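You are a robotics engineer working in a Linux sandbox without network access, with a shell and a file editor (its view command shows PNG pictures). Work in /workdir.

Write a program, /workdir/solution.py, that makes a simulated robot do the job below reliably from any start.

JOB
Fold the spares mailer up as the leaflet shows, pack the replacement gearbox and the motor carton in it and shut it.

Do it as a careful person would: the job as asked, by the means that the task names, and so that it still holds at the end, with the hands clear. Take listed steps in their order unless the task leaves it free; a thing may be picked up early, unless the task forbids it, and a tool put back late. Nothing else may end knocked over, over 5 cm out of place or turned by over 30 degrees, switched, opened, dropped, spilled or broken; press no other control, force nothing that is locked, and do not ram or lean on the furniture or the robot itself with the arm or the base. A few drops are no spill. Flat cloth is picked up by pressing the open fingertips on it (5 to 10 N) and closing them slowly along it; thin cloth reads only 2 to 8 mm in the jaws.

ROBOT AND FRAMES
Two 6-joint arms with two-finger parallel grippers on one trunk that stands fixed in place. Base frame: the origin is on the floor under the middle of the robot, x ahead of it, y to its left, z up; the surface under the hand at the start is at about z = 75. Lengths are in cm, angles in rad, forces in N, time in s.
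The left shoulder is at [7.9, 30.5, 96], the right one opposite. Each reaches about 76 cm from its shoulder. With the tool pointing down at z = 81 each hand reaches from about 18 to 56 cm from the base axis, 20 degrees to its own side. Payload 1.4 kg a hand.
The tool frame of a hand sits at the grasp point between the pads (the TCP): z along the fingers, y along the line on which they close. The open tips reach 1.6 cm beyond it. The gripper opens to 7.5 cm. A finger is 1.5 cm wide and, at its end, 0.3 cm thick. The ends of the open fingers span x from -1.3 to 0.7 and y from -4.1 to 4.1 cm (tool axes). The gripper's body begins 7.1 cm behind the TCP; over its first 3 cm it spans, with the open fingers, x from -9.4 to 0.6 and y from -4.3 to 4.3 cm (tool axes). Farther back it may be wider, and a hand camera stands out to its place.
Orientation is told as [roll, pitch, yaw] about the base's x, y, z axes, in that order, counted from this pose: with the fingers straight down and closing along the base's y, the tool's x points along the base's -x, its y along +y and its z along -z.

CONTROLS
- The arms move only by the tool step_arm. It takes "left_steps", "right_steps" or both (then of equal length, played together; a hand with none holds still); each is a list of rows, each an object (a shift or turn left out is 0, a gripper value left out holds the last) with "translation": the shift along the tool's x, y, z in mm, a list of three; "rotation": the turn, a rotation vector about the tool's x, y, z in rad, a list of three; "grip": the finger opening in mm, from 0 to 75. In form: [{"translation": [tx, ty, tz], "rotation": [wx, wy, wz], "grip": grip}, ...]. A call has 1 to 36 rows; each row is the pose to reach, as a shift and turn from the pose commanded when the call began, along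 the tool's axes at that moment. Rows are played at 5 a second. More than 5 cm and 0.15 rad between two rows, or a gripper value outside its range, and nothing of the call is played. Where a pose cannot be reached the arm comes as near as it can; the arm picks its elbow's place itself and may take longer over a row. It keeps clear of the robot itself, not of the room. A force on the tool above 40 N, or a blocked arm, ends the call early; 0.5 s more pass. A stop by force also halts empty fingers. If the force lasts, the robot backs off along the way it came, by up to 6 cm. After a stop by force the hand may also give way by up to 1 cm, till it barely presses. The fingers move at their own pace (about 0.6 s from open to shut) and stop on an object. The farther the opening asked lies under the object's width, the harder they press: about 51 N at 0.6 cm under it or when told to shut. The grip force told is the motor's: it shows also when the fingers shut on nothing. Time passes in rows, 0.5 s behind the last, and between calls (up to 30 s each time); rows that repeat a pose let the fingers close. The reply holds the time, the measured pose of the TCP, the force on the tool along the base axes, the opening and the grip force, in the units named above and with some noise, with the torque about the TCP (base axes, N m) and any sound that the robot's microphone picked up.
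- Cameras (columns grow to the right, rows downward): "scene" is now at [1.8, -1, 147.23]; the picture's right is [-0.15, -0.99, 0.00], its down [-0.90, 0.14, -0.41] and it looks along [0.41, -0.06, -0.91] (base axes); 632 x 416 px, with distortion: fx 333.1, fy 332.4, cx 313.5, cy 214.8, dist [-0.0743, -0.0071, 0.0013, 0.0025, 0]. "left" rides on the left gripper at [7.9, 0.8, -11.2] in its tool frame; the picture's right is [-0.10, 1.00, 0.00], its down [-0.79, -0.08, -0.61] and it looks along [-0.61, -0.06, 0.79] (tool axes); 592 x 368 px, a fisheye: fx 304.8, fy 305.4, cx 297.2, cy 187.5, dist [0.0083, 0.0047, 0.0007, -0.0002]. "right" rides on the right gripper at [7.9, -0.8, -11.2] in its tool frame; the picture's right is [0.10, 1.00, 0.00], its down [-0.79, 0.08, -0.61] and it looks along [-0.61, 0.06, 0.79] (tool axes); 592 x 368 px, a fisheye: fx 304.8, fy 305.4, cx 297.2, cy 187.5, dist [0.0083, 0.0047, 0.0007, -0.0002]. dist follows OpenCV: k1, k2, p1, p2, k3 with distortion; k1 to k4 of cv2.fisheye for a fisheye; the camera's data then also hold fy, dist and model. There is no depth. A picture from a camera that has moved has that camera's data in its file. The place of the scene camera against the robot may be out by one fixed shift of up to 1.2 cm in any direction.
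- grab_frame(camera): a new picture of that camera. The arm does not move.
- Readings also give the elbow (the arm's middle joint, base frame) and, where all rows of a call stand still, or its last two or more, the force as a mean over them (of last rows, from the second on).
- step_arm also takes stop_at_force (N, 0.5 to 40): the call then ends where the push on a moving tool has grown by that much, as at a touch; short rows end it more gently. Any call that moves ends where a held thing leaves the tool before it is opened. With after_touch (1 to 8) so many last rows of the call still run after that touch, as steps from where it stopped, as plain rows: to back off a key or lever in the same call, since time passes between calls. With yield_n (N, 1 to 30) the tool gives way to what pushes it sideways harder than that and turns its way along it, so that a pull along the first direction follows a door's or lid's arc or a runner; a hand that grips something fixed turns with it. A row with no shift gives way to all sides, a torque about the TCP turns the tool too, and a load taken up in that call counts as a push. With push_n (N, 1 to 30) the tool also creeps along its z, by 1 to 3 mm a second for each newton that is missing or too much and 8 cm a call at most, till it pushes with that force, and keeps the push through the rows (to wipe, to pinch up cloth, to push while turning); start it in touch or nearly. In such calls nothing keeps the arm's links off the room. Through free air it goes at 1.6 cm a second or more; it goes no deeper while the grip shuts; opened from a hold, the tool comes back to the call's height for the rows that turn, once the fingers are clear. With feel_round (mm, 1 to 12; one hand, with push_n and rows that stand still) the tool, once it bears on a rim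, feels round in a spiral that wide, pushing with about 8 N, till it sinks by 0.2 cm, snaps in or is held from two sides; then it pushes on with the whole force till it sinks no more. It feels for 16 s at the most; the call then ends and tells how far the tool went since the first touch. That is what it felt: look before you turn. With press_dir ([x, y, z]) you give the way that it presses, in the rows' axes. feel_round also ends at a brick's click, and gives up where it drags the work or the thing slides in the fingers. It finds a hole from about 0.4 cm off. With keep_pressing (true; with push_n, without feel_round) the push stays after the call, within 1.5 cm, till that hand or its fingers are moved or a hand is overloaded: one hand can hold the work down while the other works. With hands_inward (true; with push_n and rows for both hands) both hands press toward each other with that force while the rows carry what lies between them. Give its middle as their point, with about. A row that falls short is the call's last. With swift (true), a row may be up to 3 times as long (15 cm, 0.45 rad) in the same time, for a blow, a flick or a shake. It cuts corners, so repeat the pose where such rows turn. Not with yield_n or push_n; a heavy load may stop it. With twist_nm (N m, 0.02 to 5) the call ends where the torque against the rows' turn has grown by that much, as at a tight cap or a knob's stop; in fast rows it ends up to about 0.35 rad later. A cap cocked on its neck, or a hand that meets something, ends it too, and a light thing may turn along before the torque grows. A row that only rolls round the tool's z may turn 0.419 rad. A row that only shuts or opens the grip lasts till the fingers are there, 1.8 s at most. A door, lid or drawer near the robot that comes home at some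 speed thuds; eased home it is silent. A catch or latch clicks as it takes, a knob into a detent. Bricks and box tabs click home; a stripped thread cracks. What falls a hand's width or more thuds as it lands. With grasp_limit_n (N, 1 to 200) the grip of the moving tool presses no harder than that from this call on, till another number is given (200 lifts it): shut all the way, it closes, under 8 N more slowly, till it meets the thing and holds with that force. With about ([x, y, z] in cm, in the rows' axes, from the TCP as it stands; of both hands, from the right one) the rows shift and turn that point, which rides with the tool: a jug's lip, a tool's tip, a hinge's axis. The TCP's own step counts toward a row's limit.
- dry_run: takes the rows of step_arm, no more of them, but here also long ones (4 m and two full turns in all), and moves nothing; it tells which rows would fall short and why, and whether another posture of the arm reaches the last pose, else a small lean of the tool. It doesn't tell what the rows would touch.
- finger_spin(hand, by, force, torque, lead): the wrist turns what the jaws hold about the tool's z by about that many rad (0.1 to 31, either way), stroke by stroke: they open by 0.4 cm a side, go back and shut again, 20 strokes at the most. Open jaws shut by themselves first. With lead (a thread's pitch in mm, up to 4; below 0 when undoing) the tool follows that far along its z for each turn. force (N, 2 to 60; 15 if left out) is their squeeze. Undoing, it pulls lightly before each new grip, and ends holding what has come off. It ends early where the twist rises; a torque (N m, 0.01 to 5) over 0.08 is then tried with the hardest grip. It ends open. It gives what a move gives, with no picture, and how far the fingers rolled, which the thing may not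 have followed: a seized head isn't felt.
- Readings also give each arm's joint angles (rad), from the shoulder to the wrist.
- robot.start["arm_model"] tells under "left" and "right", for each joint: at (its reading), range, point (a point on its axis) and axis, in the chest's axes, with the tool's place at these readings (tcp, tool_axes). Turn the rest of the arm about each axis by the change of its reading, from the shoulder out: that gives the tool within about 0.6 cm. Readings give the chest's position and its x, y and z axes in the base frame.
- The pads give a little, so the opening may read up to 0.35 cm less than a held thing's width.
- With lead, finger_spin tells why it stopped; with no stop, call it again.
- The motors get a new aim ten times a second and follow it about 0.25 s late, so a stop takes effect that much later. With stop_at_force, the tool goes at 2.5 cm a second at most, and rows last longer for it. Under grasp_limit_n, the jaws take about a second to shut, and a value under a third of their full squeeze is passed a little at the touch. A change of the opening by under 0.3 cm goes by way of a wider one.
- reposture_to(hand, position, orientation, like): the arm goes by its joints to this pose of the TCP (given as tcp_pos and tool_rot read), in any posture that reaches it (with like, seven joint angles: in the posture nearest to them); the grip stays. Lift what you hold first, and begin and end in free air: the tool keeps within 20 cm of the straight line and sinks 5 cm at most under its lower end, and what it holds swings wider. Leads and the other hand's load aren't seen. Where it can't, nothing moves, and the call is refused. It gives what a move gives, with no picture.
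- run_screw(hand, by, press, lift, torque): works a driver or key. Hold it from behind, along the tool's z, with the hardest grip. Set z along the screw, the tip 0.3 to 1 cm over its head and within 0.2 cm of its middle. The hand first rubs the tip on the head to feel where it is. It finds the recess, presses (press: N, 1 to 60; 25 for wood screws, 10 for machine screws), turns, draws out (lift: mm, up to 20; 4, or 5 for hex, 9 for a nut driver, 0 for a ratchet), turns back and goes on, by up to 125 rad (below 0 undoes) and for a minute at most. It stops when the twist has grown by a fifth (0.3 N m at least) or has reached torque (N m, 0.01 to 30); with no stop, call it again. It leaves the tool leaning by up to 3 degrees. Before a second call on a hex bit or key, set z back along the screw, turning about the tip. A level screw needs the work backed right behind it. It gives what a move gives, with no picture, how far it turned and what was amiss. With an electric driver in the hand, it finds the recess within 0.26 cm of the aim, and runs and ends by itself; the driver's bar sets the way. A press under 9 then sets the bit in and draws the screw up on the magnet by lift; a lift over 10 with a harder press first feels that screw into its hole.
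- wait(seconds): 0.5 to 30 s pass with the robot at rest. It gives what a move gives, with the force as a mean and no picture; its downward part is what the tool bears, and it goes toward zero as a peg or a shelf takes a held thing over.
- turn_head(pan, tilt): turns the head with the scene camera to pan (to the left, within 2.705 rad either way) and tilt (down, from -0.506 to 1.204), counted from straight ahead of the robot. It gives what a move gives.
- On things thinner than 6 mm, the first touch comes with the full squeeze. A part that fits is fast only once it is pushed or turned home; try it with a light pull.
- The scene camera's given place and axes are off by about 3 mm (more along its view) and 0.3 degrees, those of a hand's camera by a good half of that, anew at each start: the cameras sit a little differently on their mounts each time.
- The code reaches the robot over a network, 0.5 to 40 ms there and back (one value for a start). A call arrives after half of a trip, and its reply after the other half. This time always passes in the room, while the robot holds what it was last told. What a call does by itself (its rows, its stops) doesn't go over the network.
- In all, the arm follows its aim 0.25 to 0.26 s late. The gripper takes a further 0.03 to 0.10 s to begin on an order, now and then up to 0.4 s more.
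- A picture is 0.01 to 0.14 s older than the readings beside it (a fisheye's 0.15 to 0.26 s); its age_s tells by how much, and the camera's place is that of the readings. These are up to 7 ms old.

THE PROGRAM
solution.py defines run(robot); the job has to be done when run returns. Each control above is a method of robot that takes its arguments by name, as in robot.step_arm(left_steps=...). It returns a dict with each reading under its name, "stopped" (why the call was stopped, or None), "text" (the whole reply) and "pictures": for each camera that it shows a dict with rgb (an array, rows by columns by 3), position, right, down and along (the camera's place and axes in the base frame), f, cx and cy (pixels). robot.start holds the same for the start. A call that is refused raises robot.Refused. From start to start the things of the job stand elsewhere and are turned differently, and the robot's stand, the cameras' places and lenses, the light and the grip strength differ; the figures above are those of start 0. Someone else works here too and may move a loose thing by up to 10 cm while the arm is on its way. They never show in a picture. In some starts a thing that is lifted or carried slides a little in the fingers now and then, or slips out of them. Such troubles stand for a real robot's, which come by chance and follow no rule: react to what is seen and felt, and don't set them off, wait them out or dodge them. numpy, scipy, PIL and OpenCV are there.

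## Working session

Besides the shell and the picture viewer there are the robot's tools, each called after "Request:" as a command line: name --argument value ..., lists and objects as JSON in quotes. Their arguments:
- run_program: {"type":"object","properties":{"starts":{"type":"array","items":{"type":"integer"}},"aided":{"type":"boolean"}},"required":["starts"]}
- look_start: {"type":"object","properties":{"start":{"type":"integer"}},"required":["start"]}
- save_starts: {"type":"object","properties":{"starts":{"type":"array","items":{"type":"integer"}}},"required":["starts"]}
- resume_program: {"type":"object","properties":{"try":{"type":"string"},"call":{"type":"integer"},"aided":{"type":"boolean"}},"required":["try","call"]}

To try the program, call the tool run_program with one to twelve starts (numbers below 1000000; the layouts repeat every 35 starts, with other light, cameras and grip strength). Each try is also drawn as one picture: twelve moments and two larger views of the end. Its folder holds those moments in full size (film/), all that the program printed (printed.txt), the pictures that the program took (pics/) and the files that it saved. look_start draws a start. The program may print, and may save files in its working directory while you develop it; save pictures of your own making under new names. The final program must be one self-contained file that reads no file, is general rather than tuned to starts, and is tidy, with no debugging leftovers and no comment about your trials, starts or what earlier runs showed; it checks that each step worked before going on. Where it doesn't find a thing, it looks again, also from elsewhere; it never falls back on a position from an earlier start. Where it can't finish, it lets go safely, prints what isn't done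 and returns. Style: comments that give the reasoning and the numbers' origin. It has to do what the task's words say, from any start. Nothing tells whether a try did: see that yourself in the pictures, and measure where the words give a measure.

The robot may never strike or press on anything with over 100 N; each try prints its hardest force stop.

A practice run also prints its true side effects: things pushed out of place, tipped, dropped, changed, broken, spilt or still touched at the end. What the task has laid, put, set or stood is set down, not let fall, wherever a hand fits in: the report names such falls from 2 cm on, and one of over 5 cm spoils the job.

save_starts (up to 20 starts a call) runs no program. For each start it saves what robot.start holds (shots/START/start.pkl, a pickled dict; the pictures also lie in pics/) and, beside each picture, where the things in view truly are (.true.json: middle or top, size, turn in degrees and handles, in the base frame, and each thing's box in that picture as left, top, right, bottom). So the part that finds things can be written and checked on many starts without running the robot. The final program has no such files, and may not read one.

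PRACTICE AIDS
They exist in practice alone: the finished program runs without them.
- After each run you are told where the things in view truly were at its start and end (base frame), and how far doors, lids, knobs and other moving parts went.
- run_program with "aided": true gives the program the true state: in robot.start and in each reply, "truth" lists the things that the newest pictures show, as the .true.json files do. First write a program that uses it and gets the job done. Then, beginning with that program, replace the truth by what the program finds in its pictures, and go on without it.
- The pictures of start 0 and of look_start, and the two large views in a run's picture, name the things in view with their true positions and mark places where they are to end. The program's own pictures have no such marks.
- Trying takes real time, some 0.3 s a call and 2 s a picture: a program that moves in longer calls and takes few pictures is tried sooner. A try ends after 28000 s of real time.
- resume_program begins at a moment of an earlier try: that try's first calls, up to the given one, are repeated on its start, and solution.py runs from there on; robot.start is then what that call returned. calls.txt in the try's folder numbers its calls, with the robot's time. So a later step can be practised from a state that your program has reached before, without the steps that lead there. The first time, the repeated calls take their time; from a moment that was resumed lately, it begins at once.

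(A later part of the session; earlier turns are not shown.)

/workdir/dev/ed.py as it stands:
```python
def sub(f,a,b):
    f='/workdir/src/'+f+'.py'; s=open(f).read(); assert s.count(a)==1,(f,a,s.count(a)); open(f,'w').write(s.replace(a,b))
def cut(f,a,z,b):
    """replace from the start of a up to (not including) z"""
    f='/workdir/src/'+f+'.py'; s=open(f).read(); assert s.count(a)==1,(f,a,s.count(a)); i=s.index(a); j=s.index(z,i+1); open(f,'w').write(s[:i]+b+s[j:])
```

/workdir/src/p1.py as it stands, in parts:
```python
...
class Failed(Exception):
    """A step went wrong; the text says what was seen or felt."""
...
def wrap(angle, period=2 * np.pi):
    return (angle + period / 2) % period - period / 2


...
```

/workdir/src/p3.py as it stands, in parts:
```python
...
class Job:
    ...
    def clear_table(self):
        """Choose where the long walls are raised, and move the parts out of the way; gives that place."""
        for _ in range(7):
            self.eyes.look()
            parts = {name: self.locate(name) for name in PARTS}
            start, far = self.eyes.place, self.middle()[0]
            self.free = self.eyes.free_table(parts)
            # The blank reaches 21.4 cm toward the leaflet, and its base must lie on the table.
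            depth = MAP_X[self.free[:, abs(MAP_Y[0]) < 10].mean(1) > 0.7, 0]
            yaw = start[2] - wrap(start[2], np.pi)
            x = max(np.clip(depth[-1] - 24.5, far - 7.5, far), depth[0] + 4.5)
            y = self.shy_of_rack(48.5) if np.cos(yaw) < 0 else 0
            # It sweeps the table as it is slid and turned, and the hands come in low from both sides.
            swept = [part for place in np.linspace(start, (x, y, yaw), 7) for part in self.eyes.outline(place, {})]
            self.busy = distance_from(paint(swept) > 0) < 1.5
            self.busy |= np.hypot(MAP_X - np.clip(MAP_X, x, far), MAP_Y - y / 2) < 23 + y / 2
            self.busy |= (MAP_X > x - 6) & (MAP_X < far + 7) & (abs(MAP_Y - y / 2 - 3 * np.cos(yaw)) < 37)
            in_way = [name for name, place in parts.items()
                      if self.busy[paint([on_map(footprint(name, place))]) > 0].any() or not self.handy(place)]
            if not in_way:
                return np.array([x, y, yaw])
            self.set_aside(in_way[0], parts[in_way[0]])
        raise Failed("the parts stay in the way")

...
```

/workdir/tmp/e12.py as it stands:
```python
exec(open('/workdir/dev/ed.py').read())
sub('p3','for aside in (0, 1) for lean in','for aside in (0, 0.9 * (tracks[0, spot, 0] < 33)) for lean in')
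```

```bash
cd /workdir && grep -n -B9 -A22 "FAILED carry" runs/075_start232/log.txt | sed 's/  */ /g' | cut -c1-170; echo; grep -B3 -A4 "354.5 call\|403.1 call" runs/075_start233/log.txt | sed 's/  */ /g' | cut -c1-170
```

```text
290-516 look call 299 pic 56 cost 2 at [43.9 2.9] 270 err [ 0.8 -0.2] -0.0 lt:80(88) li:100(91)
291-#516 call 299 pack('motor carton',) M[43.1, 3.1, 75.1] -90.0 t0 F=88 B=82 LID=-2 lfe=89 lbe=89 lw=101 lo=90 lt=88 li=91 rfe=89 rbe=89 rw=97 ro=90 rt=80 ri=99
292- offset motor carton pic 56 None 
293- offset motor carton pic 56 None 
294- find motor carton head pic 57 [ 55.5 -28.5 183. ] ([54.5, -28.2, 76.0], 180.0)
295-520 pick+9: R[31.5 -8.2 8.2]F[ 0 0 -1]w6.50 | 
296- find motor carton hand pic 58 [ 55.8 -28.2 180. ] ([54.5, -28.2, 76.0], 180.0)
297-523 pick+25: R[ 31.1 -11.7 0.8]F[ 0 -1 -2]w6.50 | 
298-524 pick+27: R[ 31.2 -11.7 0.8]F[ 0 -1 -2]w0.00 | 
299: ! FAILED carry+5 the part isn't in the fingers
300-525 withdraw+3: L[33. 14.4 27. ]F[0 1 1]w0.00 R[ 31.2 -11.8 0.9]F[0 0 0]w0.00 | 
301-526 withdraw+13: L[33. 14.4 27. ]F[0 1 1]w0.00 | 
302-528 withdraw+12: R[31.3 -9.2 7.2]F[0 0 0]w0.00 | 
303-529 withdraw+13: R[31.1 -9.1 23.2]F[0 0 0]w0.00 | 
304-532 withdraw+14>park: L[33.1 14.7 27.1]F[0 0 0]w0.00 R[38.9 14.7 27.1]F[0 0 0]w0.00 | 
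305- @ motor carton [45.5, -32.3, 76.0] 179.0 0 
306-532 look call 310 pic 59 cost 2 at [43.9 2.9] 270 err [ 0.8 -0.2] 0.0 lt:80(88) li:100(91)
307- offset motor carton pic 59 None 
308- offset motor carton pic 59 None 
309- find motor carton head pic 60 [ 46.5 -32.5 183. ] ([45.5, -32.3, 76.0], 179.0)
310-535 pick+9: R[35.8 1.6 7.3]F[0 0 0]w6.55 | 
311- find motor carton hand pic 61 [ 46.8 -32.5 180. ] ([45.5, -32.3, 76.0], 179.0)
312-538 pick+25: R[35.5 -2.5 0.9]F[ 0 -3 -6]w6.55 | 
313-539 pick+27: R[35.6 -2.8 0.9]F[ 0 -3 -5]w2.70 | 
314-540 pick+28>carry: R[35.5 -0.5 3.6]F[0 1 2]w2.70 | 
315-546 pack+26>carry: R[-0.1 3.1 8.1]F[0 0 0]w2.70 | 
316-548 pack+33>carry: R[-0. 1.5 1.5]F[-1 0 -2]w2.70 | 
317-549 pack+43: R[-0.2 1.5 1.6]F[-1 0 -2]w3.20 | M[42.7, 3.0, 75.1] -93.0 t0
318-550 pack+44: R[0.2 1.8 3.1]F[1 0 1]w3.20 | 
319-552 pack+45: R[19.7 4.8 10.9]F[0 0 1]w0.00 | 
320-556 pack+46>park: L[33.1 14.7 27.1]F[0 0 0]w0.00 R[38.9 14.9 26.9]F[0 0 1]w0.00 | 
321- @ replacement gearbox [46.0, 2.9, 76.3] 87.0 0 box(0.1,-3.3,1.3)

350 draw_tab+11: L[8.3 0.2 2.8]F[0 1 2]w0.95 | 
352 draw_tab+11: L[8.3 0.3 2.3]F[ 0 0 -6]w0.95 | lt=80 li=100
 ! 353.7 call 226 ['heard: click', 'stopped in row 6 (left hand): the held thing left the tool; the commanded pose is now the measured one']
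 ! 354.5 call 227 ['stopped (left hand): the held thing left the tool; the commanded pose is now the measured one']
357 _play+27: L[8.3 0.7 1.2]F[0 0 0]w0.95 R[3.9 4.7 3.4]F[ 0 0 -11]w0.24 | lt=83 li=98
357 draw_tab+11: L[8.3 0.7 1.2]F[0 0 0]w0.95 | 
358 draw_tab+13: L[8.3 0.7 1.2]F[0 0 0]w0.95 | 
359 draw_tab+18: L[8.5 0.4 2.3]F[0 1 2]w3.54 | 
--
398 draw_tab+11: R[8.7 0.1 3. ]F[0 1 1]w0.95 | 
400 draw_tab+11: R[8.6 0.3 2.7]F[-1 -1 -7]w0.95 | rt=79 ri=101
 ! 402.3 call 260 ['heard: click', 'stopped in row 7 (right hand): the held thing left the tool; the commanded pose is now the measured one']
 ! 403.1 call 261 ['stopped (right hand): the held thing left the tool; the commanded pose is now the measured one']
406 _play+27: L[3.4 4.7 3.9]F[ -1 0 -13]w0.27 R[8.8 0.6 1.6]F[0 0 0]w0.95 | rt=83 ri=98
406 draw_tab+11: R[8.8 0.6 1.6]F[0 0 0]w0.95 | 
406 draw_tab+13: R[8.8 0.6 1.6]F[0 0 0]w0.95 | 
408 draw_tab+18: R[8.6 0.4 2.5]F[0 1 2]w3.54 | 
```

```bash
cd /workdir && python3 - <<'E'
exec(open('dev/ed.py').read())
sub('p3','''            yaw = start[2] - wrap(start[2], np.pi)
''','''            if not depth.size:
                raise Failed("no free table is to be seen in front of the robot")
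            yaw = start[2] - wrap(start[2], np.pi)
''')
E
cat src/p1.py src/p2.py src/p3.py > solution.py; python3 -m py_compile solution.py; awk 'length>120' solution.py; wc -l solution.py; grep -n -i -E "truth|open\(|pickle|print\(|debug|trial|TODO|start [0-9]|earlier" solution.py; python3 -m pyflakes solution.py 2>&1 | head; python3 - <<'E'
import ast,re
s=open('/workdir/solution.py').read(); t=ast.parse(s)
names=[n.name for n in ast.walk(t) if isinstance(n,(ast.FunctionDef,ast.ClassDef))]+[x.id for n in t.body if isinstance(n,ast.Assign) for x in ast.walk(n.targets[0]) if isinstance(x,ast.Name)]
print('unused:',[n for n in names if len(re.findall(r'\b'+n+r'\b',s))<2 and not n.startswith('__')])
E
cp solution.py keep/final_076.py; md5sum solution.py
```

```text
1671 solution.py
155:    """Moves the hands to true poses; `error(hand, q)` tells how the truth differs from the readings."""
383:def footprint(name, place):
808:        ours = self.outline(self.place, self.angle) + [on_map(footprint(*part)) for part in parts.items()]
1129:                      if self.busy[paint([on_map(footprint(name, place))]) > 0].any() or not self.handy(place)]
1668:            print(f"Could not {what}: {trouble}.")
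1669:            print("Not done either:", ", ".join(stage[0] for stage in stages) or "nothing else")
1671:    print("The mailer is folded, packed and shut.")
python3.13: No module named pyflakes
unused: ['run']
7b01d991b221c8caf2ad52aaa432b3a1  solution.py
```

Request:
run_program --starts '[235,236,237,238,239,240,241,242,243,244,245,246]'

```text
start 235: the program ran to its end; ended at 641 s after 357 calls; force stops 0; side effects: none; picture: runs/076_start235/film.png
truly, at the start (base frame, cm): spares mailer middle [39.4, 2.1, 75.1], turned -110.0 degrees; replacement gearbox middle [51.7, 26.4, 76.0], turned 125.0 degrees; spares mailer inside top [39.8, 2.0, 75.3], turned -110.0 degrees; motor carton middle [59.4, -18.1, 76.0], turned -113.0 degrees; spares mailer right inner wall middle [33.3, -15.1, 75.1], turned to -0.0 degrees (shut 90.0, open 0.0); spares mailer right wall top middle [34.3, -12.1, 75.1], turned to -0.0 degrees (shut 90.0, open 0.0); spares mailer left front ear middle [35.9, 14.5, 75.1], turned to -0.0 degrees (shut 90.0, open 0.0); spares mailer left inner wall middle [45.5, 19.4, 75.1], turned to -0.0 degrees (shut 90.0, open 0.0); spares mailer left wall top middle [44.4, 16.4, 75.1], turned to -0.0 degrees (shut 90.0, open 0.0); clipboard middle [45.5, 76.0, 75.9], turned -84.0 degrees; packing box middle [-7.0, 68.0, 79.0], turned 3.0 degrees; spares mailer right outer wall middle [35.4, -9.0, 75.1], turned to -0.0 degrees (shut 90.0, open 0.0); spares mailer right back ear middle [42.9, -10.2, 75.1], turned to 0.0 degrees (shut 90.0, open 0.0); spares mailer left outer wall middle [43.3, 13.3, 75.1], turned to -0.0 degrees (shut 90.0, open 0.0); packing box lid middle [-7.5, 77.0, 89.0], turned to 105.0 degrees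 (shut 0.0, open 120.0); spares mailer right front ear middle [28.9, -5.3, 75.1], turned to -0.0 degrees (shut 90.0, open 0.0)
truly, at the end (base frame, cm): spares mailer middle [40.0, -0.7, 75.1], turned 180.0 degrees; replacement gearbox middle [40.2, -3.8, 76.3], turned 0.0 degrees; spares mailer inside top [40.0, -1.1, 75.3], turned 180.0 degrees; spares mailer front wall middle [40.0, 4.0, 78.1], turned to 89.1 degrees (shut 90.0, open 0.0); spares mailer back wall middle [40.0, -5.3, 78.1], turned to 91.3 degrees (shut 90.0, open 0.0); spares mailer right wall top middle [31.5, -0.7, 81.1], turned to 81.4 degrees (shut 90.0, open 0.0); spares mailer right lid wing middle [32.4, -0.9, 78.7], turned to 93.1 degrees (shut 90.0, open 0.0); spares mailer lid middle [40.0, -0.7, 80.8], turned to 91.7 degrees (shut 90.0, open 0.0); spares mailer right outer wall middle [31.2, -0.7, 78.1], turned to 89.6 degrees (shut 90.0, open 0.0)
truly, parts that move: spares mailer right inner wall turns from 90 (shut) to 0 (open) degrees: -0 at the start, -0 to 109.4 on the way, 97.8 at the end; spares mailer right wall top turns from 90 (shut) to 0 (open) degrees: -0 at the start, -0 to 95.2 on the way, 81.4 at the end; spares mailer left front ear turns from 90 (shut) to 0 (open) degrees: -0 at the start, -21.4 to 152.5 on the way, 89.4 at the end; spares mailer left inner wall turns from 90 (shut) to 0 (open) degrees: -0 at the start, -0 to 110.6 on the way, 99.4 at the end; spares mailer left wall top turns from 90 (shut) to 0 (open) degrees: -0 at the start, -0 to 94.4 on the way, 79.8 at the end; spares mailer right outer wall turns from 90 (shut) to 0 (open) degrees: -0 at the start, -0 to 90.4 on the way, 89.6 at the end; spares mailer right back ear turns from 90 (shut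) to 0 (open) degrees: 0 at the start, -12.3 to 133.9 on the way, 89.4 at the end; spares mailer left outer wall turns from 90 (shut) to 0 (open) degrees: -0 at the start, -0 to 90.5 on the way, 89.6 at the end
The mailer is folded, packed and shut.

start 236: the program ran to its end; ended at 604 s after 348 calls; force stops 0; side effects: none; picture: runs/076_start236/film.png
truly, at the start (base frame, cm): spares mailer middle [39.5, -11.5, 75.1], turned 55.0 degrees; replacement gearbox middle [32.6, 22.1, 76.0], turned 137.0 degrees; spares mailer inside top [39.2, -11.2, 75.3], turned 55.0 degrees; motor carton middle [34.7, -42.1, 76.0], turned 3.0 degrees; spares mailer left front ear middle [39.6, -24.3, 75.1], turned to -0.0 degrees (shut 90.0, open 0.0); spares mailer tuck flap middle [21.4, 1.2, 75.1], turned to -0.0 degrees (shut 90.0, open 0.0); spares mailer right lid wing middle [32.9, 5.2, 75.1], turned to 0.0 degrees (shut 90.0, open 0.0); spares mailer lid middle [27.2, -2.8, 75.1], turned to -0.0 degrees (shut 90.0, open 0.0); spares mailer left wall top middle [30.9, -23.8, 75.1], turned to -0.0 degrees (shut 90.0, open 0.0); spares mailer left inner wall middle [29.1, -26.5, 75.1], turned to -0.0 degrees (shut 90.0, open 0.0); spares mailer left outer wall middle [32.8, -21.1, 75.1], turned to -0.0 degrees (shut 90.0, open 0.0); spares mailer back wall middle [33.3, -7.1, 75.1], turned to -0.0 degrees (shut 90.0, open 0.0); spares mailer right back ear middle [39.5, 1.4, 75.1], turned to 0.0 degrees (shut 90.0, open 0.0); spares mailer left lid wing middle [21.6, -10.9, 75.1], turned to 0.0 degrees (shut 90.0, open 0.0); spares mailer front wall middle [45.8, -15.8, 75.1], turned to 0.0 degrees (shut 90.0, open 0.0); spares mailer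 left back ear middle [27.4, -15.8, 75.1], turned to 0.0 degrees (shut 90.0, open 0.0)
truly, at the end (base frame, cm): spares mailer middle [40.2, -1.1, 75.1], turned 179.0 degrees; replacement gearbox middle [40.5, -4.3, 76.3], turned -1.0 degrees; spares mailer inside top [40.2, -1.5, 75.3], turned 179.0 degrees; spares mailer back wall middle [40.2, -5.7, 78.1], turned to 91.3 degrees (shut 90.0, open 0.0); spares mailer right back ear middle [31.7, -3.5, 77.9], turned to 89.4 degrees (shut 90.0, open 0.0); spares mailer right wall top middle [31.7, -1.0, 81.1], turned to 81.4 degrees (shut 90.0, open 0.0); spares mailer front wall middle [40.3, 3.6, 78.1], turned to 89.1 degrees (shut 90.0, open 0.0); spares mailer tuck flap middle [40.3, 3.3, 78.0], turned to 87.9 degrees (shut 90.0, open 0.0); spares mailer right lid wing middle [32.7, -1.2, 78.7], turned to 93.1 degrees (shut 90.0, open 0.0); spares mailer lid middle [40.2, -1.1, 80.8], turned to 91.6 degrees (shut 90.0, open 0.0); spares mailer right inner wall middle [32.1, -1.0, 78.3], turned to 97.8 degrees (shut 90.0, open 0.0); spares mailer right outer wall middle [31.4, -1.0, 78.1], turned to 89.6 degrees (shut 90.0, open 0.0)
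truly, parts that move: spares mailer left front ear turns from 90 (shut) to 0 (open) degrees: -0 at the start, -17.9 to 147.6 on the way, 89.4 at the end; spares mailer tuck flap turns from 90 (shut) to 0 (open) degrees: -0 at the start, -1.4 to 126.3 on the way, 87.9 at the end; spares mailer right lid wing turns from 90 (shut) to 0 (open) degrees: 0 at the start, 0 to 156.5 on the way, 93.1 at the end; spares mailer lid turns from 90 (shut) to 0 (open) degrees: -0 at the start, -10.6 to 91.7 on the way, 91.6 at the end; spares mailer left wall top turns from 90 (shut) to 0 (open) degrees: -0 at the start, -0 to 94.2 on the way, 81.1 at the end; spares mailer left inner wall turns from 90 (shut) to 0 (open) degrees: -0 at the start, -0 to 110 on the way, 98.1 at the end; spares mailer left outer wall turns from 90 (shut) to 0 (open) degrees: -0 at the start, -0 to 90.4 on the way, 89.6 at the end; spares mailer back wall turns from 90 (shut) to 0 (open) degrees: -0 at the start, -0 to 143.3 on the way, 91.3 at the end
The mailer is folded, packed and shut.

start 237: the program ran to its end; ended at 623 s after 350 calls; force stops 0; side effects: none; picture: runs/076_start237/film.png
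truly, at the start (base frame, cm): spares mailer middle [30.5, -19.9, 75.1], turned -174.0 degrees; replacement gearbox middle [33.0, 9.0, 76.0], turned 102.0 degrees; spares mailer inside top [30.5, -20.3, 75.3], turned -174.0 degrees; motor carton middle [41.9, -48.2, 76.0], turned -166.0 degrees; spares mailer front wall middle [29.7, -12.4, 75.1], turned to 0.0 degrees (shut 90.0, open 0.0); spares mailer right front ear middle [19.3, -13.6, 75.1], turned to -0.0 degrees (shut 90.0, open 0.0); spares mailer left front ear middle [40.1, -11.4, 75.1], turned to -0.0 degrees (shut 90.0, open 0.0); spares mailer right lid wing middle [22.3, -35.9, 75.1], turned to 0.0 degrees (shut 90.0, open 0.0); spares mailer tuck flap middle [32.8, -41.9, 75.1], turned to -0.0 degrees (shut 90.0, open 0.0); spares mailer right outer wall middle [18.8, -21.2, 75.1], turned to -0.0 degrees (shut 90.0, open 0.0); spares mailer right wall top middle [15.5, -21.5, 75.1], turned to -0.0 degrees (shut 90.0, open 0.0); spares mailer left outer wall middle [42.2, -18.7, 75.1], turned to -0.0 degrees (shut 90.0, open 0.0); spares mailer lid middle [32.1, -34.9, 75.1], turned to -0.0 degrees (shut 90.0, open 0.0); spares mailer left wall top middle [45.5, -18.3, 75.1], turned to -0.0 degrees (shut 90.0, open 0.0); spares mailer back wall middle [31.3, -27.5, 75.1], turned to -0.0 degrees (shut 90.0, open 0.0); spares mailer right back ear middle [20.8, -28.4, 75.1], turned to 0.0 degrees (shut 90.0, open 0.0)
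truly, at the end (base frame, cm): spares mailer middle [40.1, -0.1, 75.1], turned -176.0 degrees; replacement gearbox middle [40.8, -3.2, 76.3], turned 4.0 degrees; spares mailer inside top [40.1, -0.5, 75.3], turned -176.0 degrees; spares mailer right back ear middle [31.8, -3.3, 77.9], turned to 89.4 degrees (shut 90.0, open 0.0); spares mailer right wall top middle [31.6, -0.8, 81.1], turned to 81.1 degrees (shut 90.0, open 0.0); spares mailer back wall middle [40.5, -4.7, 78.1], turned to 91.3 degrees (shut 90.0, open 0.0); clipboard middle [35.5, 66.0, 75.9], turned -84.0 degrees; spares mailer right lid wing middle [32.7, -0.9, 78.7], turned to 96.4 degrees (shut 90.0, open 0.0); spares mailer right inner wall middle [32.0, -0.7, 78.3], turned to 98.2 degrees (shut 90.0, open 0.0); spares mailer right outer wall middle [31.3, -0.8, 78.1], turned to 89.6 degrees (shut 90.0, open 0.0); spares mailer lid middle [40.1, -0.2, 80.8], turned to 91.7 degrees (shut 90.0, open 0.0); spares mailer front wall middle [39.8, 4.6, 78.1], turned to 89.2 degrees (shut 90.0, open 0.0); spares mailer tuck flap middle [39.8, 4.3, 78.0], turned to 87.9 degrees (shut 90.0, open 0.0)
truly, parts that move: spares mailer front wall turns from 90 (shut) to 0 (open) degrees: 0 at the start, 0 to 146.7 on the way, 89.2 at the end; spares mailer right front ear turns from 90 (shut) to 0 (open) degrees: -0 at the start, -23.7 to 151.4 on the way, 89.4 at the end; spares mailer left front ear turns from 90 (shut) to 0 (open) degrees: -0 at the start, -23.7 to 153.1 on the way, 89.4 at the end; spares mailer right lid wing turns from 90 (shut) to 0 (open) degrees: 0 at the start, 0 to 166.4 on the way, 96.4 at the end; spares mailer tuck flap turns from 90 (shut) to 0 (open) degrees: -0 at the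 start, -0.4 to 136.1 on the way, 87.9 at the end; spares mailer right outer wall turns from 90 (shut) to 0 (open) degrees: -0 at the start, -0 to 90.5 on the way, 89.6 at the end; spares mailer right wall top turns from 90 (shut) to 0 (open) degrees: -0 at the start, -0 to 93 on the way, 81.1 at the end; spares mailer left outer wall turns from 90 (shut) to 0 (open) degrees: -0 at the start, -0 to 90.5 on the way, 89.6 at the end
The mailer is folded, packed and shut.

start 238: the program ran to its end; ended at 641 s after 361 calls; force stops 0; side effects: none; picture: runs/076_start238/film.png
truly, at the start (base frame, cm): spares mailer middle [30.6, -6.0, 75.1], turned -64.0 degrees; replacement gearbox middle [49.3, 17.7, 76.0], turned -33.0 degrees; spares mailer inside top [31.0, -5.8, 75.3], turned -64.0 degrees; motor carton middle [45.4, -34.4, 76.0], turned 125.0 degrees; clipboard middle [40.5, 71.0, 75.9], turned -84.0 degrees; spares mailer left inner wall middle [22.5, 10.4, 75.1], turned to -0.0 degrees (shut 90.0, open 0.0); spares mailer left lid wing middle [39.7, 9.5, 75.1], turned to 0.0 degrees (shut 90.0, open 0.0); spares mailer right inner wall middle [38.7, -22.3, 75.1], turned to -0.0 degrees (shut 90.0, open 0.0); spares mailer left wall top middle [23.9, 7.5, 75.1], turned to -0.0 degrees (shut 90.0, open 0.0); spares mailer left back ear middle [32.6, 6.7, 75.1], turned to 0.0 degrees (shut 90.0, open 0.0); spares mailer right front ear middle [28.6, -18.7, 75.1], turned to -0.0 degrees (shut 90.0, open 0.0); spares mailer right wall top middle [37.3, -19.5, 75.1], turned to -0.0 degrees (shut 90.0, open 0.0); spares mailer left outer wall middle [25.3, 4.6, 75.1], turned to -0.0 degrees (shut 90.0, open 0.0)
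truly, at the end (base frame, cm): spares mailer middle [40.6, -1.8, 75.1], turned -180.0 degrees; replacement gearbox middle [40.6, -4.9, 76.3], turned -177.0 degrees; spares mailer inside top [40.6, -2.2, 75.3], turned -180.0 degrees; spares mailer back wall middle [40.6, -6.4, 78.1], turned to 91.3 degrees (shut 90.0, open 0.0); spares mailer right wall top middle [32.0, -1.8, 81.1], turned to 79.7 degrees (shut 90.0, open 0.0); spares mailer front wall middle [40.6, 2.9, 78.1], turned to 89.2 degrees (shut 90.0, open 0.0); spares mailer tuck flap middle [40.6, 2.6, 78.0], turned to 87.9 degrees (shut 90.0, open 0.0); spares mailer right lid wing middle [33.0, -2.0, 78.7], turned to 92.4 degrees (shut 90.0, open 0.0); spares mailer right outer wall middle [31.7, -1.8, 78.1], turned to 89.6 degrees (shut 90.0, open 0.0); spares mailer lid middle [40.6, -1.8, 80.8], turned to 91.7 degrees (shut 90.0, open 0.0)
truly, parts that move: spares mailer left inner wall turns from 90 (shut) to 0 (open) degrees: -0 at the start, -0 to 110.6 on the way, 97.6 at the end; spares mailer left lid wing turns from 90 (shut) to 0 (open) degrees: 0 at the start, 0 to 164.5 on the way, 96.4 at the end; spares mailer right inner wall turns from 90 (shut) to 0 (open) degrees: -0 at the start, -0 to 110.2 on the way, 99.5 at the end; spares mailer left wall top turns from 90 (shut) to 0 (open) degrees: -0 at the start, -0 to 93.2 on the way, 81.7 at the end; spares mailer left back ear turns from 90 (shut) to 0 (open) degrees: 0 at the start, -14.6 to 149.8 on the way, 89.4 at the end; spares mailer right front ear turns from 90 (shut) to 0 (open) degrees: -0 at the start, -14.3 to 155.1 on the way, 89.4 at the end; spares mailer right wall top turns from 90 (shut) to 0 (open) degrees: -0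 at the start, -0 to 92.8 on the way, 79.7 at the end; spares mailer left outer wall turns from 90 (shut) to 0 (open) degrees: -0 at the start, -0 to 90.5 on the way, 89.6 at the end
The mailer is folded, packed and shut.

start 239: the program ran to its end; ended at 617 s after 343 calls; force stops 0; side effects: none; picture: runs/076_start239/film.png
truly, at the start (base frame, cm): spares mailer middle [39.5, -19.2, 75.1], turned -121.0 degrees; replacement gearbox middle [37.3, 4.3, 76.0], turned -29.0 degrees; spares mailer inside top [39.9, -19.4, 75.3], turned -121.0 degrees; motor carton middle [50.5, -46.1, 76.0], turned 72.0 degrees; spares mailer right inner wall middle [30.1, -34.8, 75.1], turned to -0.0 degrees (shut 90.0, open 0.0); spares mailer right wall top middle [31.7, -32.1, 75.1], turned to -0.0 degrees (shut 90.0, open 0.0); spares mailer right outer wall middle [33.4, -29.3, 75.1], turned to -0.0 degrees (shut 90.0, open 0.0); spares mailer left front ear middle [38.5, -6.3, 75.1], turned to -0.0 degrees (shut 90.0, open 0.0); spares mailer right back ear middle [40.5, -32.0, 75.1], turned to 0.0 degrees (shut 90.0, open 0.0); spares mailer front wall middle [33.0, -15.3, 75.1], turned to 0.0 degrees (shut 90.0, open 0.0); spares mailer right front ear middle [27.7, -24.3, 75.1], turned to -0.0 degrees (shut 90.0, open 0.0); spares mailer right lid wing middle [47.3, -35.3, 75.1], turned to 0.0 degrees (shut 90.0, open 0.0); spares mailer left outer wall middle [45.6, -9.1, 75.1], turned to -0.0 degrees (shut 90.0, open 0.0); spares mailer left wall top middle [47.3, -6.2, 75.1], turned to -0.0 degrees (shut 90.0, open 0.0); spares mailer left inner wall middle [48.9, -3.5, 75.1], turned to -0.0 degrees (shut 90.0, open 0.0); spares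 mailer back wall middle [46.0, -23.1, 75.1], turned to -0.0 degrees (shut 90.0, open 0.0)
truly, at the end (base frame, cm): spares mailer middle [40.4, 0.2, 75.1], turned -179.0 degrees; replacement gearbox middle [40.7, -2.9, 76.3], turned -179.0 degrees; spares mailer inside top [40.4, -0.2, 75.3], turned -179.0 degrees; motor carton middle [40.3, 1.5, 76.3], turned -179.0 degrees; spares mailer right back ear middle [32.0, -2.5, 77.9], turned to 89.4 degrees (shut 90.0, open 0.0); spares mailer front wall middle [40.3, 4.9, 78.1], turned to 89.2 degrees (shut 90.0, open 0.0); spares mailer back wall middle [40.5, -4.4, 78.1], turned to 91.2 degrees (shut 90.0, open 0.0); spares mailer right wall top middle [31.9, 0.1, 81.1], turned to 79.6 degrees (shut 90.0, open 0.0); spares mailer tuck flap middle [40.4, 4.6, 78.0], turned to 87.8 degrees (shut 90.0, open 0.0); spares mailer right lid wing middle [33.0, -0.1, 78.7], turned to 96.4 degrees (shut 90.0, open 0.0); spares mailer right inner wall middle [32.3, 0.1, 78.3], turned to 99.5 degrees (shut 90.0, open 0.0); spares mailer right outer wall middle [31.6, 0.0, 78.1], turned to 89.6 degrees (shut 90.0, open 0.0); spares mailer lid middle [40.4, 0.2, 80.8], turned to 91.7 degrees (shut 90.0, open 0.0); clipboard middle [45.5, 66.0, 75.9], turned -84.0 degrees
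truly, parts that move: spares mailer right inner wall turns from 90 (shut) to 0 (open) degrees: -0 at the start, -0 to 109.2 on the way, 99.5 at the end; spares mailer right wall top turns from 90 (shut) to 0 (open) degrees: -0 at the start, -0 to 95.1 on the way, 79.6 at the end; spares mailer right outer wall turns from 90 (shut) to 0 (open) degrees: -0 at the start, -0 to 90.5 on the way, 89.6 at the end; spares mailer left front ear turns from 90 (shut) to 0 (open) degrees: -0 at the start, -21.2 to 142.9 on the way, 89.4 at the end; spares mailer right back ear turns from 90 (shut) to 0 (open) degrees: 0 at the start, -14.8 to 138.6 on the way, 89.4 at the end; spares mailer front wall turns from 90 (shut) to 0 (open) degrees: 0 at the start, 0 to 145.8 on the way, 89.2 at the end; spares mailer right front ear turns from 90 (shut) to 0 (open) degrees: -0 at the start, -21.2 to 154 on the way, 89.4 at the end; spares mailer right lid wing turns from 90 (shut) to 0 (open) degrees: 0 at the start, 0 to 165.2 on the way, 96.4 at the end
The mailer is folded, packed and shut.

start 240: the program ran to its end; ended at 690 s after 397 calls; force stops 0; side effects: none; picture: runs/076_start240/film.png
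truly, at the start (base frame, cm): spares mailer middle [39.6, 2.0, 75.1], turned -20.0 degrees; replacement gearbox middle [35.9, 38.8, 76.0], turned -97.0 degrees; spares mailer inside top [39.7, 2.4, 75.3], turned -20.0 degrees; motor carton middle [31.5, -11.8, 76.0], turned -51.0 degrees; spares mailer left lid wing middle [35.6, 19.5, 75.1], turned to 0.0 degrees (shut 90.0, open 0.0); spares mailer left back ear middle [32.3, 12.7, 75.1], turned to 0.0 degrees (shut 90.0, open 0.0); spares mailer lid middle [44.8, 16.2, 75.1], turned to -0.0 degrees (shut 90.0, open 0.0); spares mailer back wall middle [42.2, 9.2, 75.1], turned to -0.0 degrees (shut 90.0, open 0.0); spares mailer tuck flap middle [47.3, 22.8, 75.1], turned to -0.0 degrees (shut 90.0, open 0.0); spares mailer left outer wall middle [28.5, 6.2, 75.1], turned to -0.0 degrees (shut 90.0, open 0.0); spares mailer left wall top middle [25.4, 7.3, 75.1], turned to -0.0 degrees (shut 90.0, open 0.0); spares mailer left inner wall middle [22.5, 8.4, 75.1], turned to -0.0 degrees (shut 90.0, open 0.0); spares mailer right lid wing middle [54.0, 12.7, 75.1], turned to 0.0 degrees (shut 90.0, open 0.0); spares mailer left front ear middle [27.2, -1.3, 75.1], turned to -0.0 degrees (shut 90.0, open 0.0); spares mailer right back ear middle [52.0, 5.4, 75.1], turned to 0.0 degrees (shut 90.0, open 0.0); spares mailer front wall middle [37.0, -5.0, 75.1], turned to 0.0 degrees (shut 90.0, open 0.0)
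truly, at the end (base frame, cm): spares mailer middle [40.7, -0.4, 75.1], turned -177.0 degrees; replacement gearbox middle [41.0, -3.5, 76.3], turned 2.0 degrees; spares mailer inside top [40.7, -0.8, 75.3], turned -177.0 degrees; motor carton middle [40.4, 0.7, 76.3], turned 3.0 degrees; spares mailer front wall middle [40.5, 4.3, 78.1], turned to 89.1 degrees (shut 90.0, open 0.0); spares mailer tuck flap middle [40.5, 4.0, 78.0], turned to 87.9 degrees (shut 90.0, open 0.0); spares mailer right back ear middle [32.3, -3.4, 77.9], turned to 89.4 degrees (shut 90.0, open 0.0); spares mailer right wall top middle [32.2, -0.8, 81.1], turned to 81.8 degrees (shut 90.0, open 0.0); spares mailer back wall middle [41.0, -4.9, 78.1], turned to 91.3 degrees (shut 90.0, open 0.0); spares mailer lid middle [40.7, -0.4, 80.8], turned to 91.6 degrees (shut 90.0, open 0.0); spares mailer right lid wing middle [33.1, -0.9, 78.7], turned to 93.0 degrees (shut 90.0, open 0.0); spares mailer right inner wall middle [32.6, -0.8, 78.3], turned to 97.4 degrees (shut 90.0, open 0.0); spares mailer right outer wall middle [31.9, -0.8, 78.1], turned to 89.6 degrees (shut 90.0, open 0.0)
truly, parts that move: spares mailer left lid wing turns from 90 (shut) to 0 (open) degrees: 0 at the start, 0 to 158.6 on the way, 91.1 at the end; spares mailer left back ear turns from 90 (shut) to 0 (open) degrees: 0 at the start, -17.6 to 143 on the way, 89.4 at the end; spares mailer lid turns from 90 (shut) to 0 (open) degrees: -0 at the start, -18.2 to 91.7 on the way, 91.6 at the end; spares mailer back wall turns from 90 (shut) to 0 (open) degrees: -0 at the start, -0 to 144 on the way, 91.3 at the end; spares mailer tuck flap turns from 90 (shut) to 0 (open) degrees: -0 at the start, -2 to 128.1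 on the way, 87.9 at the end; spares mailer left outer wall turns from 90 (shut) to 0 (open) degrees: -0 at the start, -0 to 90.5 on the way, 89.6 at the end; spares mailer left wall top turns from 90 (shut) to 0 (open) degrees: -0 at the start, -0 to 95 on the way, 82.9 at the end; spares mailer left inner wall turns from 90 (shut) to 0 (open) degrees: -0 at the start, -0 to 108.1 on the way, 96.3 at the end
The mailer is folded, packed and shut.

start 241: the program ran to its end; ended at 616 s after 352 calls; force stops 0; side effects: none; picture: runs/076_start241/film.png
truly, at the start (base frame, cm): spares mailer middle [45.7, 17.6, 75.1], turned -134.0 degrees; replacement gearbox middle [45.8, 35.8, 76.0], turned -157.0 degrees; spares mailer inside top [45.9, 17.3, 75.3], turned -134.0 degrees; motor carton middle [41.4, -9.5, 76.0], turned 146.0 degrees; packing box middle [-2.0, 78.0, 79.0], turned 3.0 degrees; packing box lid middle [-2.5, 87.0, 89.0], turned to 105.0 degrees (shut 0.0, open 120.0); spares mailer left front ear middle [47.6, 30.3, 75.1], turned to -0.0 degrees (shut 90.0, open 0.0); spares mailer front wall middle [40.2, 22.9, 75.1], turned to 0.0 degrees (shut 90.0, open 0.0)
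truly, at the end (base frame, cm): spares mailer middle [39.9, 0.2, 75.1], turned 179.0 degrees; replacement gearbox middle [40.4, -2.9, 76.3], turned -1.0 degrees; spares mailer inside top [39.9, -0.2, 75.3], turned 179.0 degrees; motor carton middle [40.0, 1.5, 76.3], turned 180.0 degrees; spares mailer front wall middle [40.0, 4.8, 78.1], turned to 89.2 degrees (shut 90.0, open 0.0); spares mailer right wall top middle [31.4, 0.3, 81.1], turned to 79.6 degrees (shut 90.0, open 0.0); spares mailer tuck flap middle [40.0, 4.5, 78.0], turned to 87.9 degrees (shut 90.0, open 0.0); spares mailer back wall middle [39.8, -4.4, 78.1], turned to 91.3 degrees (shut 90.0, open 0.0); spares mailer right back ear middle [31.3, -2.3, 77.9], turned to 89.4 degrees (shut 90.0, open 0.0); spares mailer right lid wing middle [32.4, 0.1, 78.7], turned to 96.0 degrees (shut 90.0, open 0.0); spares mailer right inner wall middle [31.8, 0.3, 78.3], turned to 99.6 degrees (shut 90.0, open 0.0); spares mailer right outer wall middle [31.1, 0.3, 78.1], turned to 89.6 degrees (shut 90.0, open 0.0); spares mailer lid middle [39.9, 0.1, 80.8], turned to 91.7 degrees (shut 90.0, open 0.0)
truly, parts that move: packing box lid turns from 0 (shut) to 120 (open) degrees: 105 at the start, 105 to 105 on the way, 105 at the end; spares mailer left front ear turns from 90 (shut) to 0 (open) degrees: -0 at the start, -21.4 to 150.9 on the way, 89.4 at the end; spares mailer front wall turns from 90 (shut) to 0 (open) degrees: 0 at the start, -0.1 to 145.8 on the way, 89.2 at the end; spares mailer right front ear turns from 90 (shut) to 0 (open) degrees: -0 at the start, -21.4 to 152.3 on the way, 89.4 at the end; spares mailer left outer wall turns from 90 (shut) to 0 (open) degrees: -0 at the start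, -0 to 90.4 on the way, 89.6 at the end; spares mailer right outer wall turns from 90 (shut) to 0 (open) degrees: -0 at the start, -0 to 90.4 on the way, 89.6 at the end; spares mailer left wall top turns from 90 (shut) to 0 (open) degrees: -0 at the start, -0 to 95.4 on the way, 80.2 at the end; spares mailer right wall top turns from 90 (shut) to 0 (open) degrees: -0 at the start, -0 to 96.1 on the way, 79.6 at the end
The mailer is folded, packed and shut.

start 242: the program ran to its end; ended at 629 s after 359 calls; force stops 0; side effects: none; picture: runs/076_start242/film.png
truly, at the start (base frame, cm): spares mailer middle [45.7, 11.2, 75.1], turned -124.0 degrees; replacement gearbox middle [36.4, 30.0, 76.0], turned -160.0 degrees; spares mailer inside top [46.1, 11.0, 75.3], turned -124.0 degrees; motor carton middle [39.6, -17.4, 76.0], turned -36.0 degrees; spares mailer front wall middle [39.5, 15.5, 75.1], turned to 0.0 degrees (shut 90.0, open 0.0); spares mailer right front ear middle [33.7, 6.7, 75.1], turned to -0.0 degrees (shut 90.0, open 0.0); spares mailer left front ear middle [45.5, 24.1, 75.1], turned to -0.0 degrees (shut 90.0, open 0.0); spares mailer right outer wall middle [39.1, 1.5, 75.1], turned to -0.0 degrees (shut 90.0, open 0.0); spares mailer right wall top middle [37.2, -1.2, 75.1], turned to -0.0 degrees (shut 90.0, open 0.0); spares mailer right inner wall middle [35.4, -3.9, 75.1], turned to -0.0 degrees (shut 90.0, open 0.0); spares mailer left outer wall middle [52.4, 21.0, 75.1], turned to -0.0 degrees (shut 90.0, open 0.0); spares mailer back wall middle [52.0, 7.0, 75.1], turned to -0.0 degrees (shut 90.0, open 0.0); spares mailer right back ear middle [46.0, -1.6, 75.1], turned to 0.0 degrees (shut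 90.0, open 0.0); spares mailer left wall top middle [54.2, 23.7, 75.1], turned to -0.0 degrees (shut 90.0, open 0.0); spares mailer left inner wall middle [56.0, 26.4, 75.1], turned to -0.0 degrees (shut 90.0, open 0.0); spares mailer left back ear middle [57.8, 15.7, 75.1], turned to 0.0 degrees (shut 90.0, open 0.0)
truly, at the end (base frame, cm): spares mailer middle [40.3, 0.1, 75.1], turned -179.0 degrees; replacement gearbox middle [40.8, -3.1, 76.3], turned 1.0 degrees; spares mailer inside top [40.3, -0.3, 75.3], turned -179.0 degrees; motor carton middle [40.4, 1.1, 76.3], turned -1.0 degrees; spares mailer front wall middle [40.2, 4.6, 78.1], turned to 91.3 degrees (shut 90.0, open 0.0); spares mailer tuck flap middle [40.2, 4.3, 78.0], turned to 85.9 degrees (shut 90.0, open 0.0); spares mailer right wall top middle [31.8, -0.1, 81.1], turned to 79.9 degrees (shut 90.0, open 0.0); spares mailer right back ear middle [31.9, -2.8, 78.0], turned to 89.4 degrees (shut 90.0, open 0.0); spares mailer back wall middle [40.4, -4.6, 78.1], turned to 89.3 degrees (shut 90.0, open 0.0); spares mailer right inner wall middle [32.2, -0.1, 78.3], turned to 99.3 degrees (shut 90.0, open 0.0); spares mailer right outer wall middle [31.5, -0.1, 78.1], turned to 89.6 degrees (shut 90.0, open 0.0); spares mailer lid middle [40.3, -0.2, 80.8], turned to 93.5 degrees (shut 90.0, open 0.0); spares mailer right lid wing middle [32.8, -0.5, 78.7], turned to 94.4 degrees (shut 90.0, open 0.0)
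truly, parts that move: spares mailer front wall turns from 90 (shut) to 0 (open) degrees: 0 at the start, 0 to 145.6 on the way, 91.3 at the end; spares mailer right front ear turns from 90 (shut) to 0 (open) degrees: -0 at the start, -20.8 to 153.4 on the way, 89.4 at the end; spares mailer left front ear turns from 90 (shut) to 0 (open) degrees: -0 at the start, -20.8 to 139 on the way, 89.3 at the end; spares mailer right outer wall turns from 90 (shut) to 0 (open) degrees: -0 at the start, -0 to 90.5 on the way, 89.6 at the end; spares mailer right wall top turns from 90 (shut) to 0 (open) degrees: -0 at the start, -0.1 to 93.4 on the way, 79.9 at the end; spares mailer right inner wall turns from 90 (shut) to 0 (open) degrees: -0 at the start, -0 to 110 on the way, 99.3 at the end; spares mailer left outer wall turns from 90 (shut) to 0 (open) degrees: -0 at the start, -0 to 90.4 on the way, 89.6 at the end; spares mailer back wall turns from 90 (shut) to 0 (open) degrees: -0 at the start, -0 to 142.7 on the way, 89.3 at the end
The mailer is folded, packed and shut.

start 243: the program ran to its end; ended at 708 s after 396 calls; force stops 0; side effects: none; picture: runs/076_start243/film.png
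truly, at the start (base frame, cm): spares mailer middle [40.7, 4.6, 75.1], turned -82.0 degrees; replacement gearbox middle [45.7, 29.4, 76.0], turned -69.0 degrees; spares mailer inside top [41.1, 4.7, 75.3], turned -82.0 degrees; motor carton middle [29.8, -10.0, 76.0], turned -40.0 degrees; spares mailer left inner wall middle [38.3, 22.7, 75.1], turned to -0.0 degrees (shut 90.0, open 0.0); spares mailer right inner wall middle [43.2, -13.5, 75.1], turned to -0.0 degrees (shut 90.0, open 0.0); spares mailer left wall top middle [38.7, 19.6, 75.1], turned to -0.0 degrees (shut 90.0, open 0.0); packing box middle [-7.0, 73.0, 79.0], turned 3.0 degrees; spares mailer right wall top middle [42.7, -10.3, 75.1], turned to -0.0 degrees (shut 90.0, open 0.0); spares mailer left front ear middle [31.9, 14.0, 75.1], turned to -0.0 degrees (shut 90.0, open 0.0); spares mailer left outer wall middle [39.1, 16.3, 75.1], turned to -0.0 degrees (shut 90.0, open 0.0); spares mailer right front ear middle [34.7, -6.8, 75.1], turned to -0.0 degrees (shut 90.0, open 0.0); clipboard middle [45.5, 81.0, 75.9], turned -84.0 degrees
truly, at the end (base frame, cm): spares mailer middle [40.6, -1.1, 75.1], turned 177.0 degrees; replacement gearbox middle [41.0, -4.2, 76.3], turned -180.0 degrees; spares mailer inside top [40.6, -1.5, 75.3], turned 177.0 degrees; motor carton middle [40.5, 0.2, 76.3], turned -3.0 degrees; spares mailer back wall middle [40.4, -5.8, 78.1], turned to 89.5 degrees (shut 90.0, open 0.0); spares mailer right back ear middle [32.0, -3.4, 78.0], turned to 89.4 degrees (shut 90.0, open 0.0); spares mailer right wall top middle [32.1, -0.7, 81.1], turned to 79.5 degrees (shut 90.0, open 0.0); spares mailer front wall middle [40.9, 3.4, 78.1], turned to 91.1 degrees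 (shut 90.0, open 0.0); spares mailer tuck flap middle [40.9, 3.1, 78.0], turned to 85.9 degrees (shut 90.0, open 0.0); spares mailer right lid wing middle [33.0, -1.1, 78.7], turned to 91.0 degrees (shut 90.0, open 0.0); spares mailer right outer wall middle [31.8, -0.7, 78.1], turned to 89.6 degrees (shut 90.0, open 0.0); spares mailer right inner wall middle [32.5, -0.7, 78.3], turned to 99.7 degrees (shut 90.0, open 0.0); spares mailer lid middle [40.6, -1.4, 80.8], turned to 93.5 degrees (shut 90.0, open 0.0)
truly, parts that move: spares mailer left inner wall turns from 90 (shut) to 0 (open) degrees: -0 at the start, -0 to 107.4 on the way, 98.9 at the end; spares mailer right inner wall turns from 90 (shut) to 0 (open) degrees: -0 at the start, -0 to 112.5 on the way, 99.7 at the end; spares mailer left wall top turns from 90 (shut) to 0 (open) degrees: -0 at the start, -0 to 88.1 on the way, 80.1 at the end; spares mailer right wall top turns from 90 (shut) to 0 (open) degrees: -0 at the start, -0 to 85.4 on the way, 79.5 at the end; spares mailer left front ear turns from 90 (shut) to 0 (open) degrees: -0 at the start, -23.6 to 154.2 on the way, 89.3 at the end; spares mailer left outer wall turns from 90 (shut) to 0 (open) degrees: -0 at the start, -0 to 90.5 on the way, 89.6 at the end; spares mailer right front ear turns from 90 (shut) to 0 (open) degrees: -0 at the start, -23.6 to 157 on the way, 89.3 at the end; spares mailer left back ear turns from 90 (shut) to 0 (open) degrees: 0 at the start, -19.4 to 145.1 on the way, 89.4 at the end
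The mailer is folded, packed and shut.

start 244: the program ran to its end; ended at 616 s after 352 calls; force stops 0; side effects: none; picture: runs/076_start244/film.png
truly, at the start (base frame, cm): spares mailer middle [36.2, -10.7, 75.1], turned -145.0 degrees; replacement gearbox middle [46.1, 23.2, 76.0], turned -29.0 degrees; spares mailer inside top [36.5, -11.0, 75.3], turned -145.0 degrees; motor carton middle [31.0, -39.9, 76.0], turned 43.0 degrees; spares mailer right lid wing middle [36.9, -28.6, 75.1], turned to 0.0 degrees (shut 90.0, open 0.0); spares mailer right back ear middle [32.0, -22.8, 75.1], turned to 0.0 degrees (shut 90.0, open 0.0); spares mailer lid middle [44.9, -22.9, 75.1], turned to -0.0 degrees (shut 90.0, open 0.0); spares mailer back wall middle [40.6, -16.9, 75.1], turned to -0.0 degrees (shut 90.0, open 0.0); spares mailer right outer wall middle [26.6, -17.5, 75.1], turned to -0.0 degrees (shut 90.0, open 0.0); spares mailer right wall top middle [23.9, -19.4, 75.1], turned to -0.0 degrees (shut 90.0, open 0.0); spares mailer tuck flap middle [49.0, -28.7, 75.1], turned to -0.0 degrees (shut 90.0, open 0.0); spares mailer right inner wall middle [21.3, -21.2, 75.1], turned to -0.0 degrees (shut 90.0, open 0.0); spares mailer front wall middle [31.9, -4.5, 75.1], turned to 0.0 degrees (shut 90.0, open 0.0); spares mailer left front ear middle [40.5, 1.5, 75.1], turned to -0.0 degrees (shut 90.0, open 0.0); spares mailer right front ear middle [23.4, -10.6, 75.1], turned to -0.0 degrees (shut 90.0, open 0.0); spares mailer left lid wing middle [52.9, -17.2, 75.1], turned to 0.0 degrees (shut 90.0, open 0.0)
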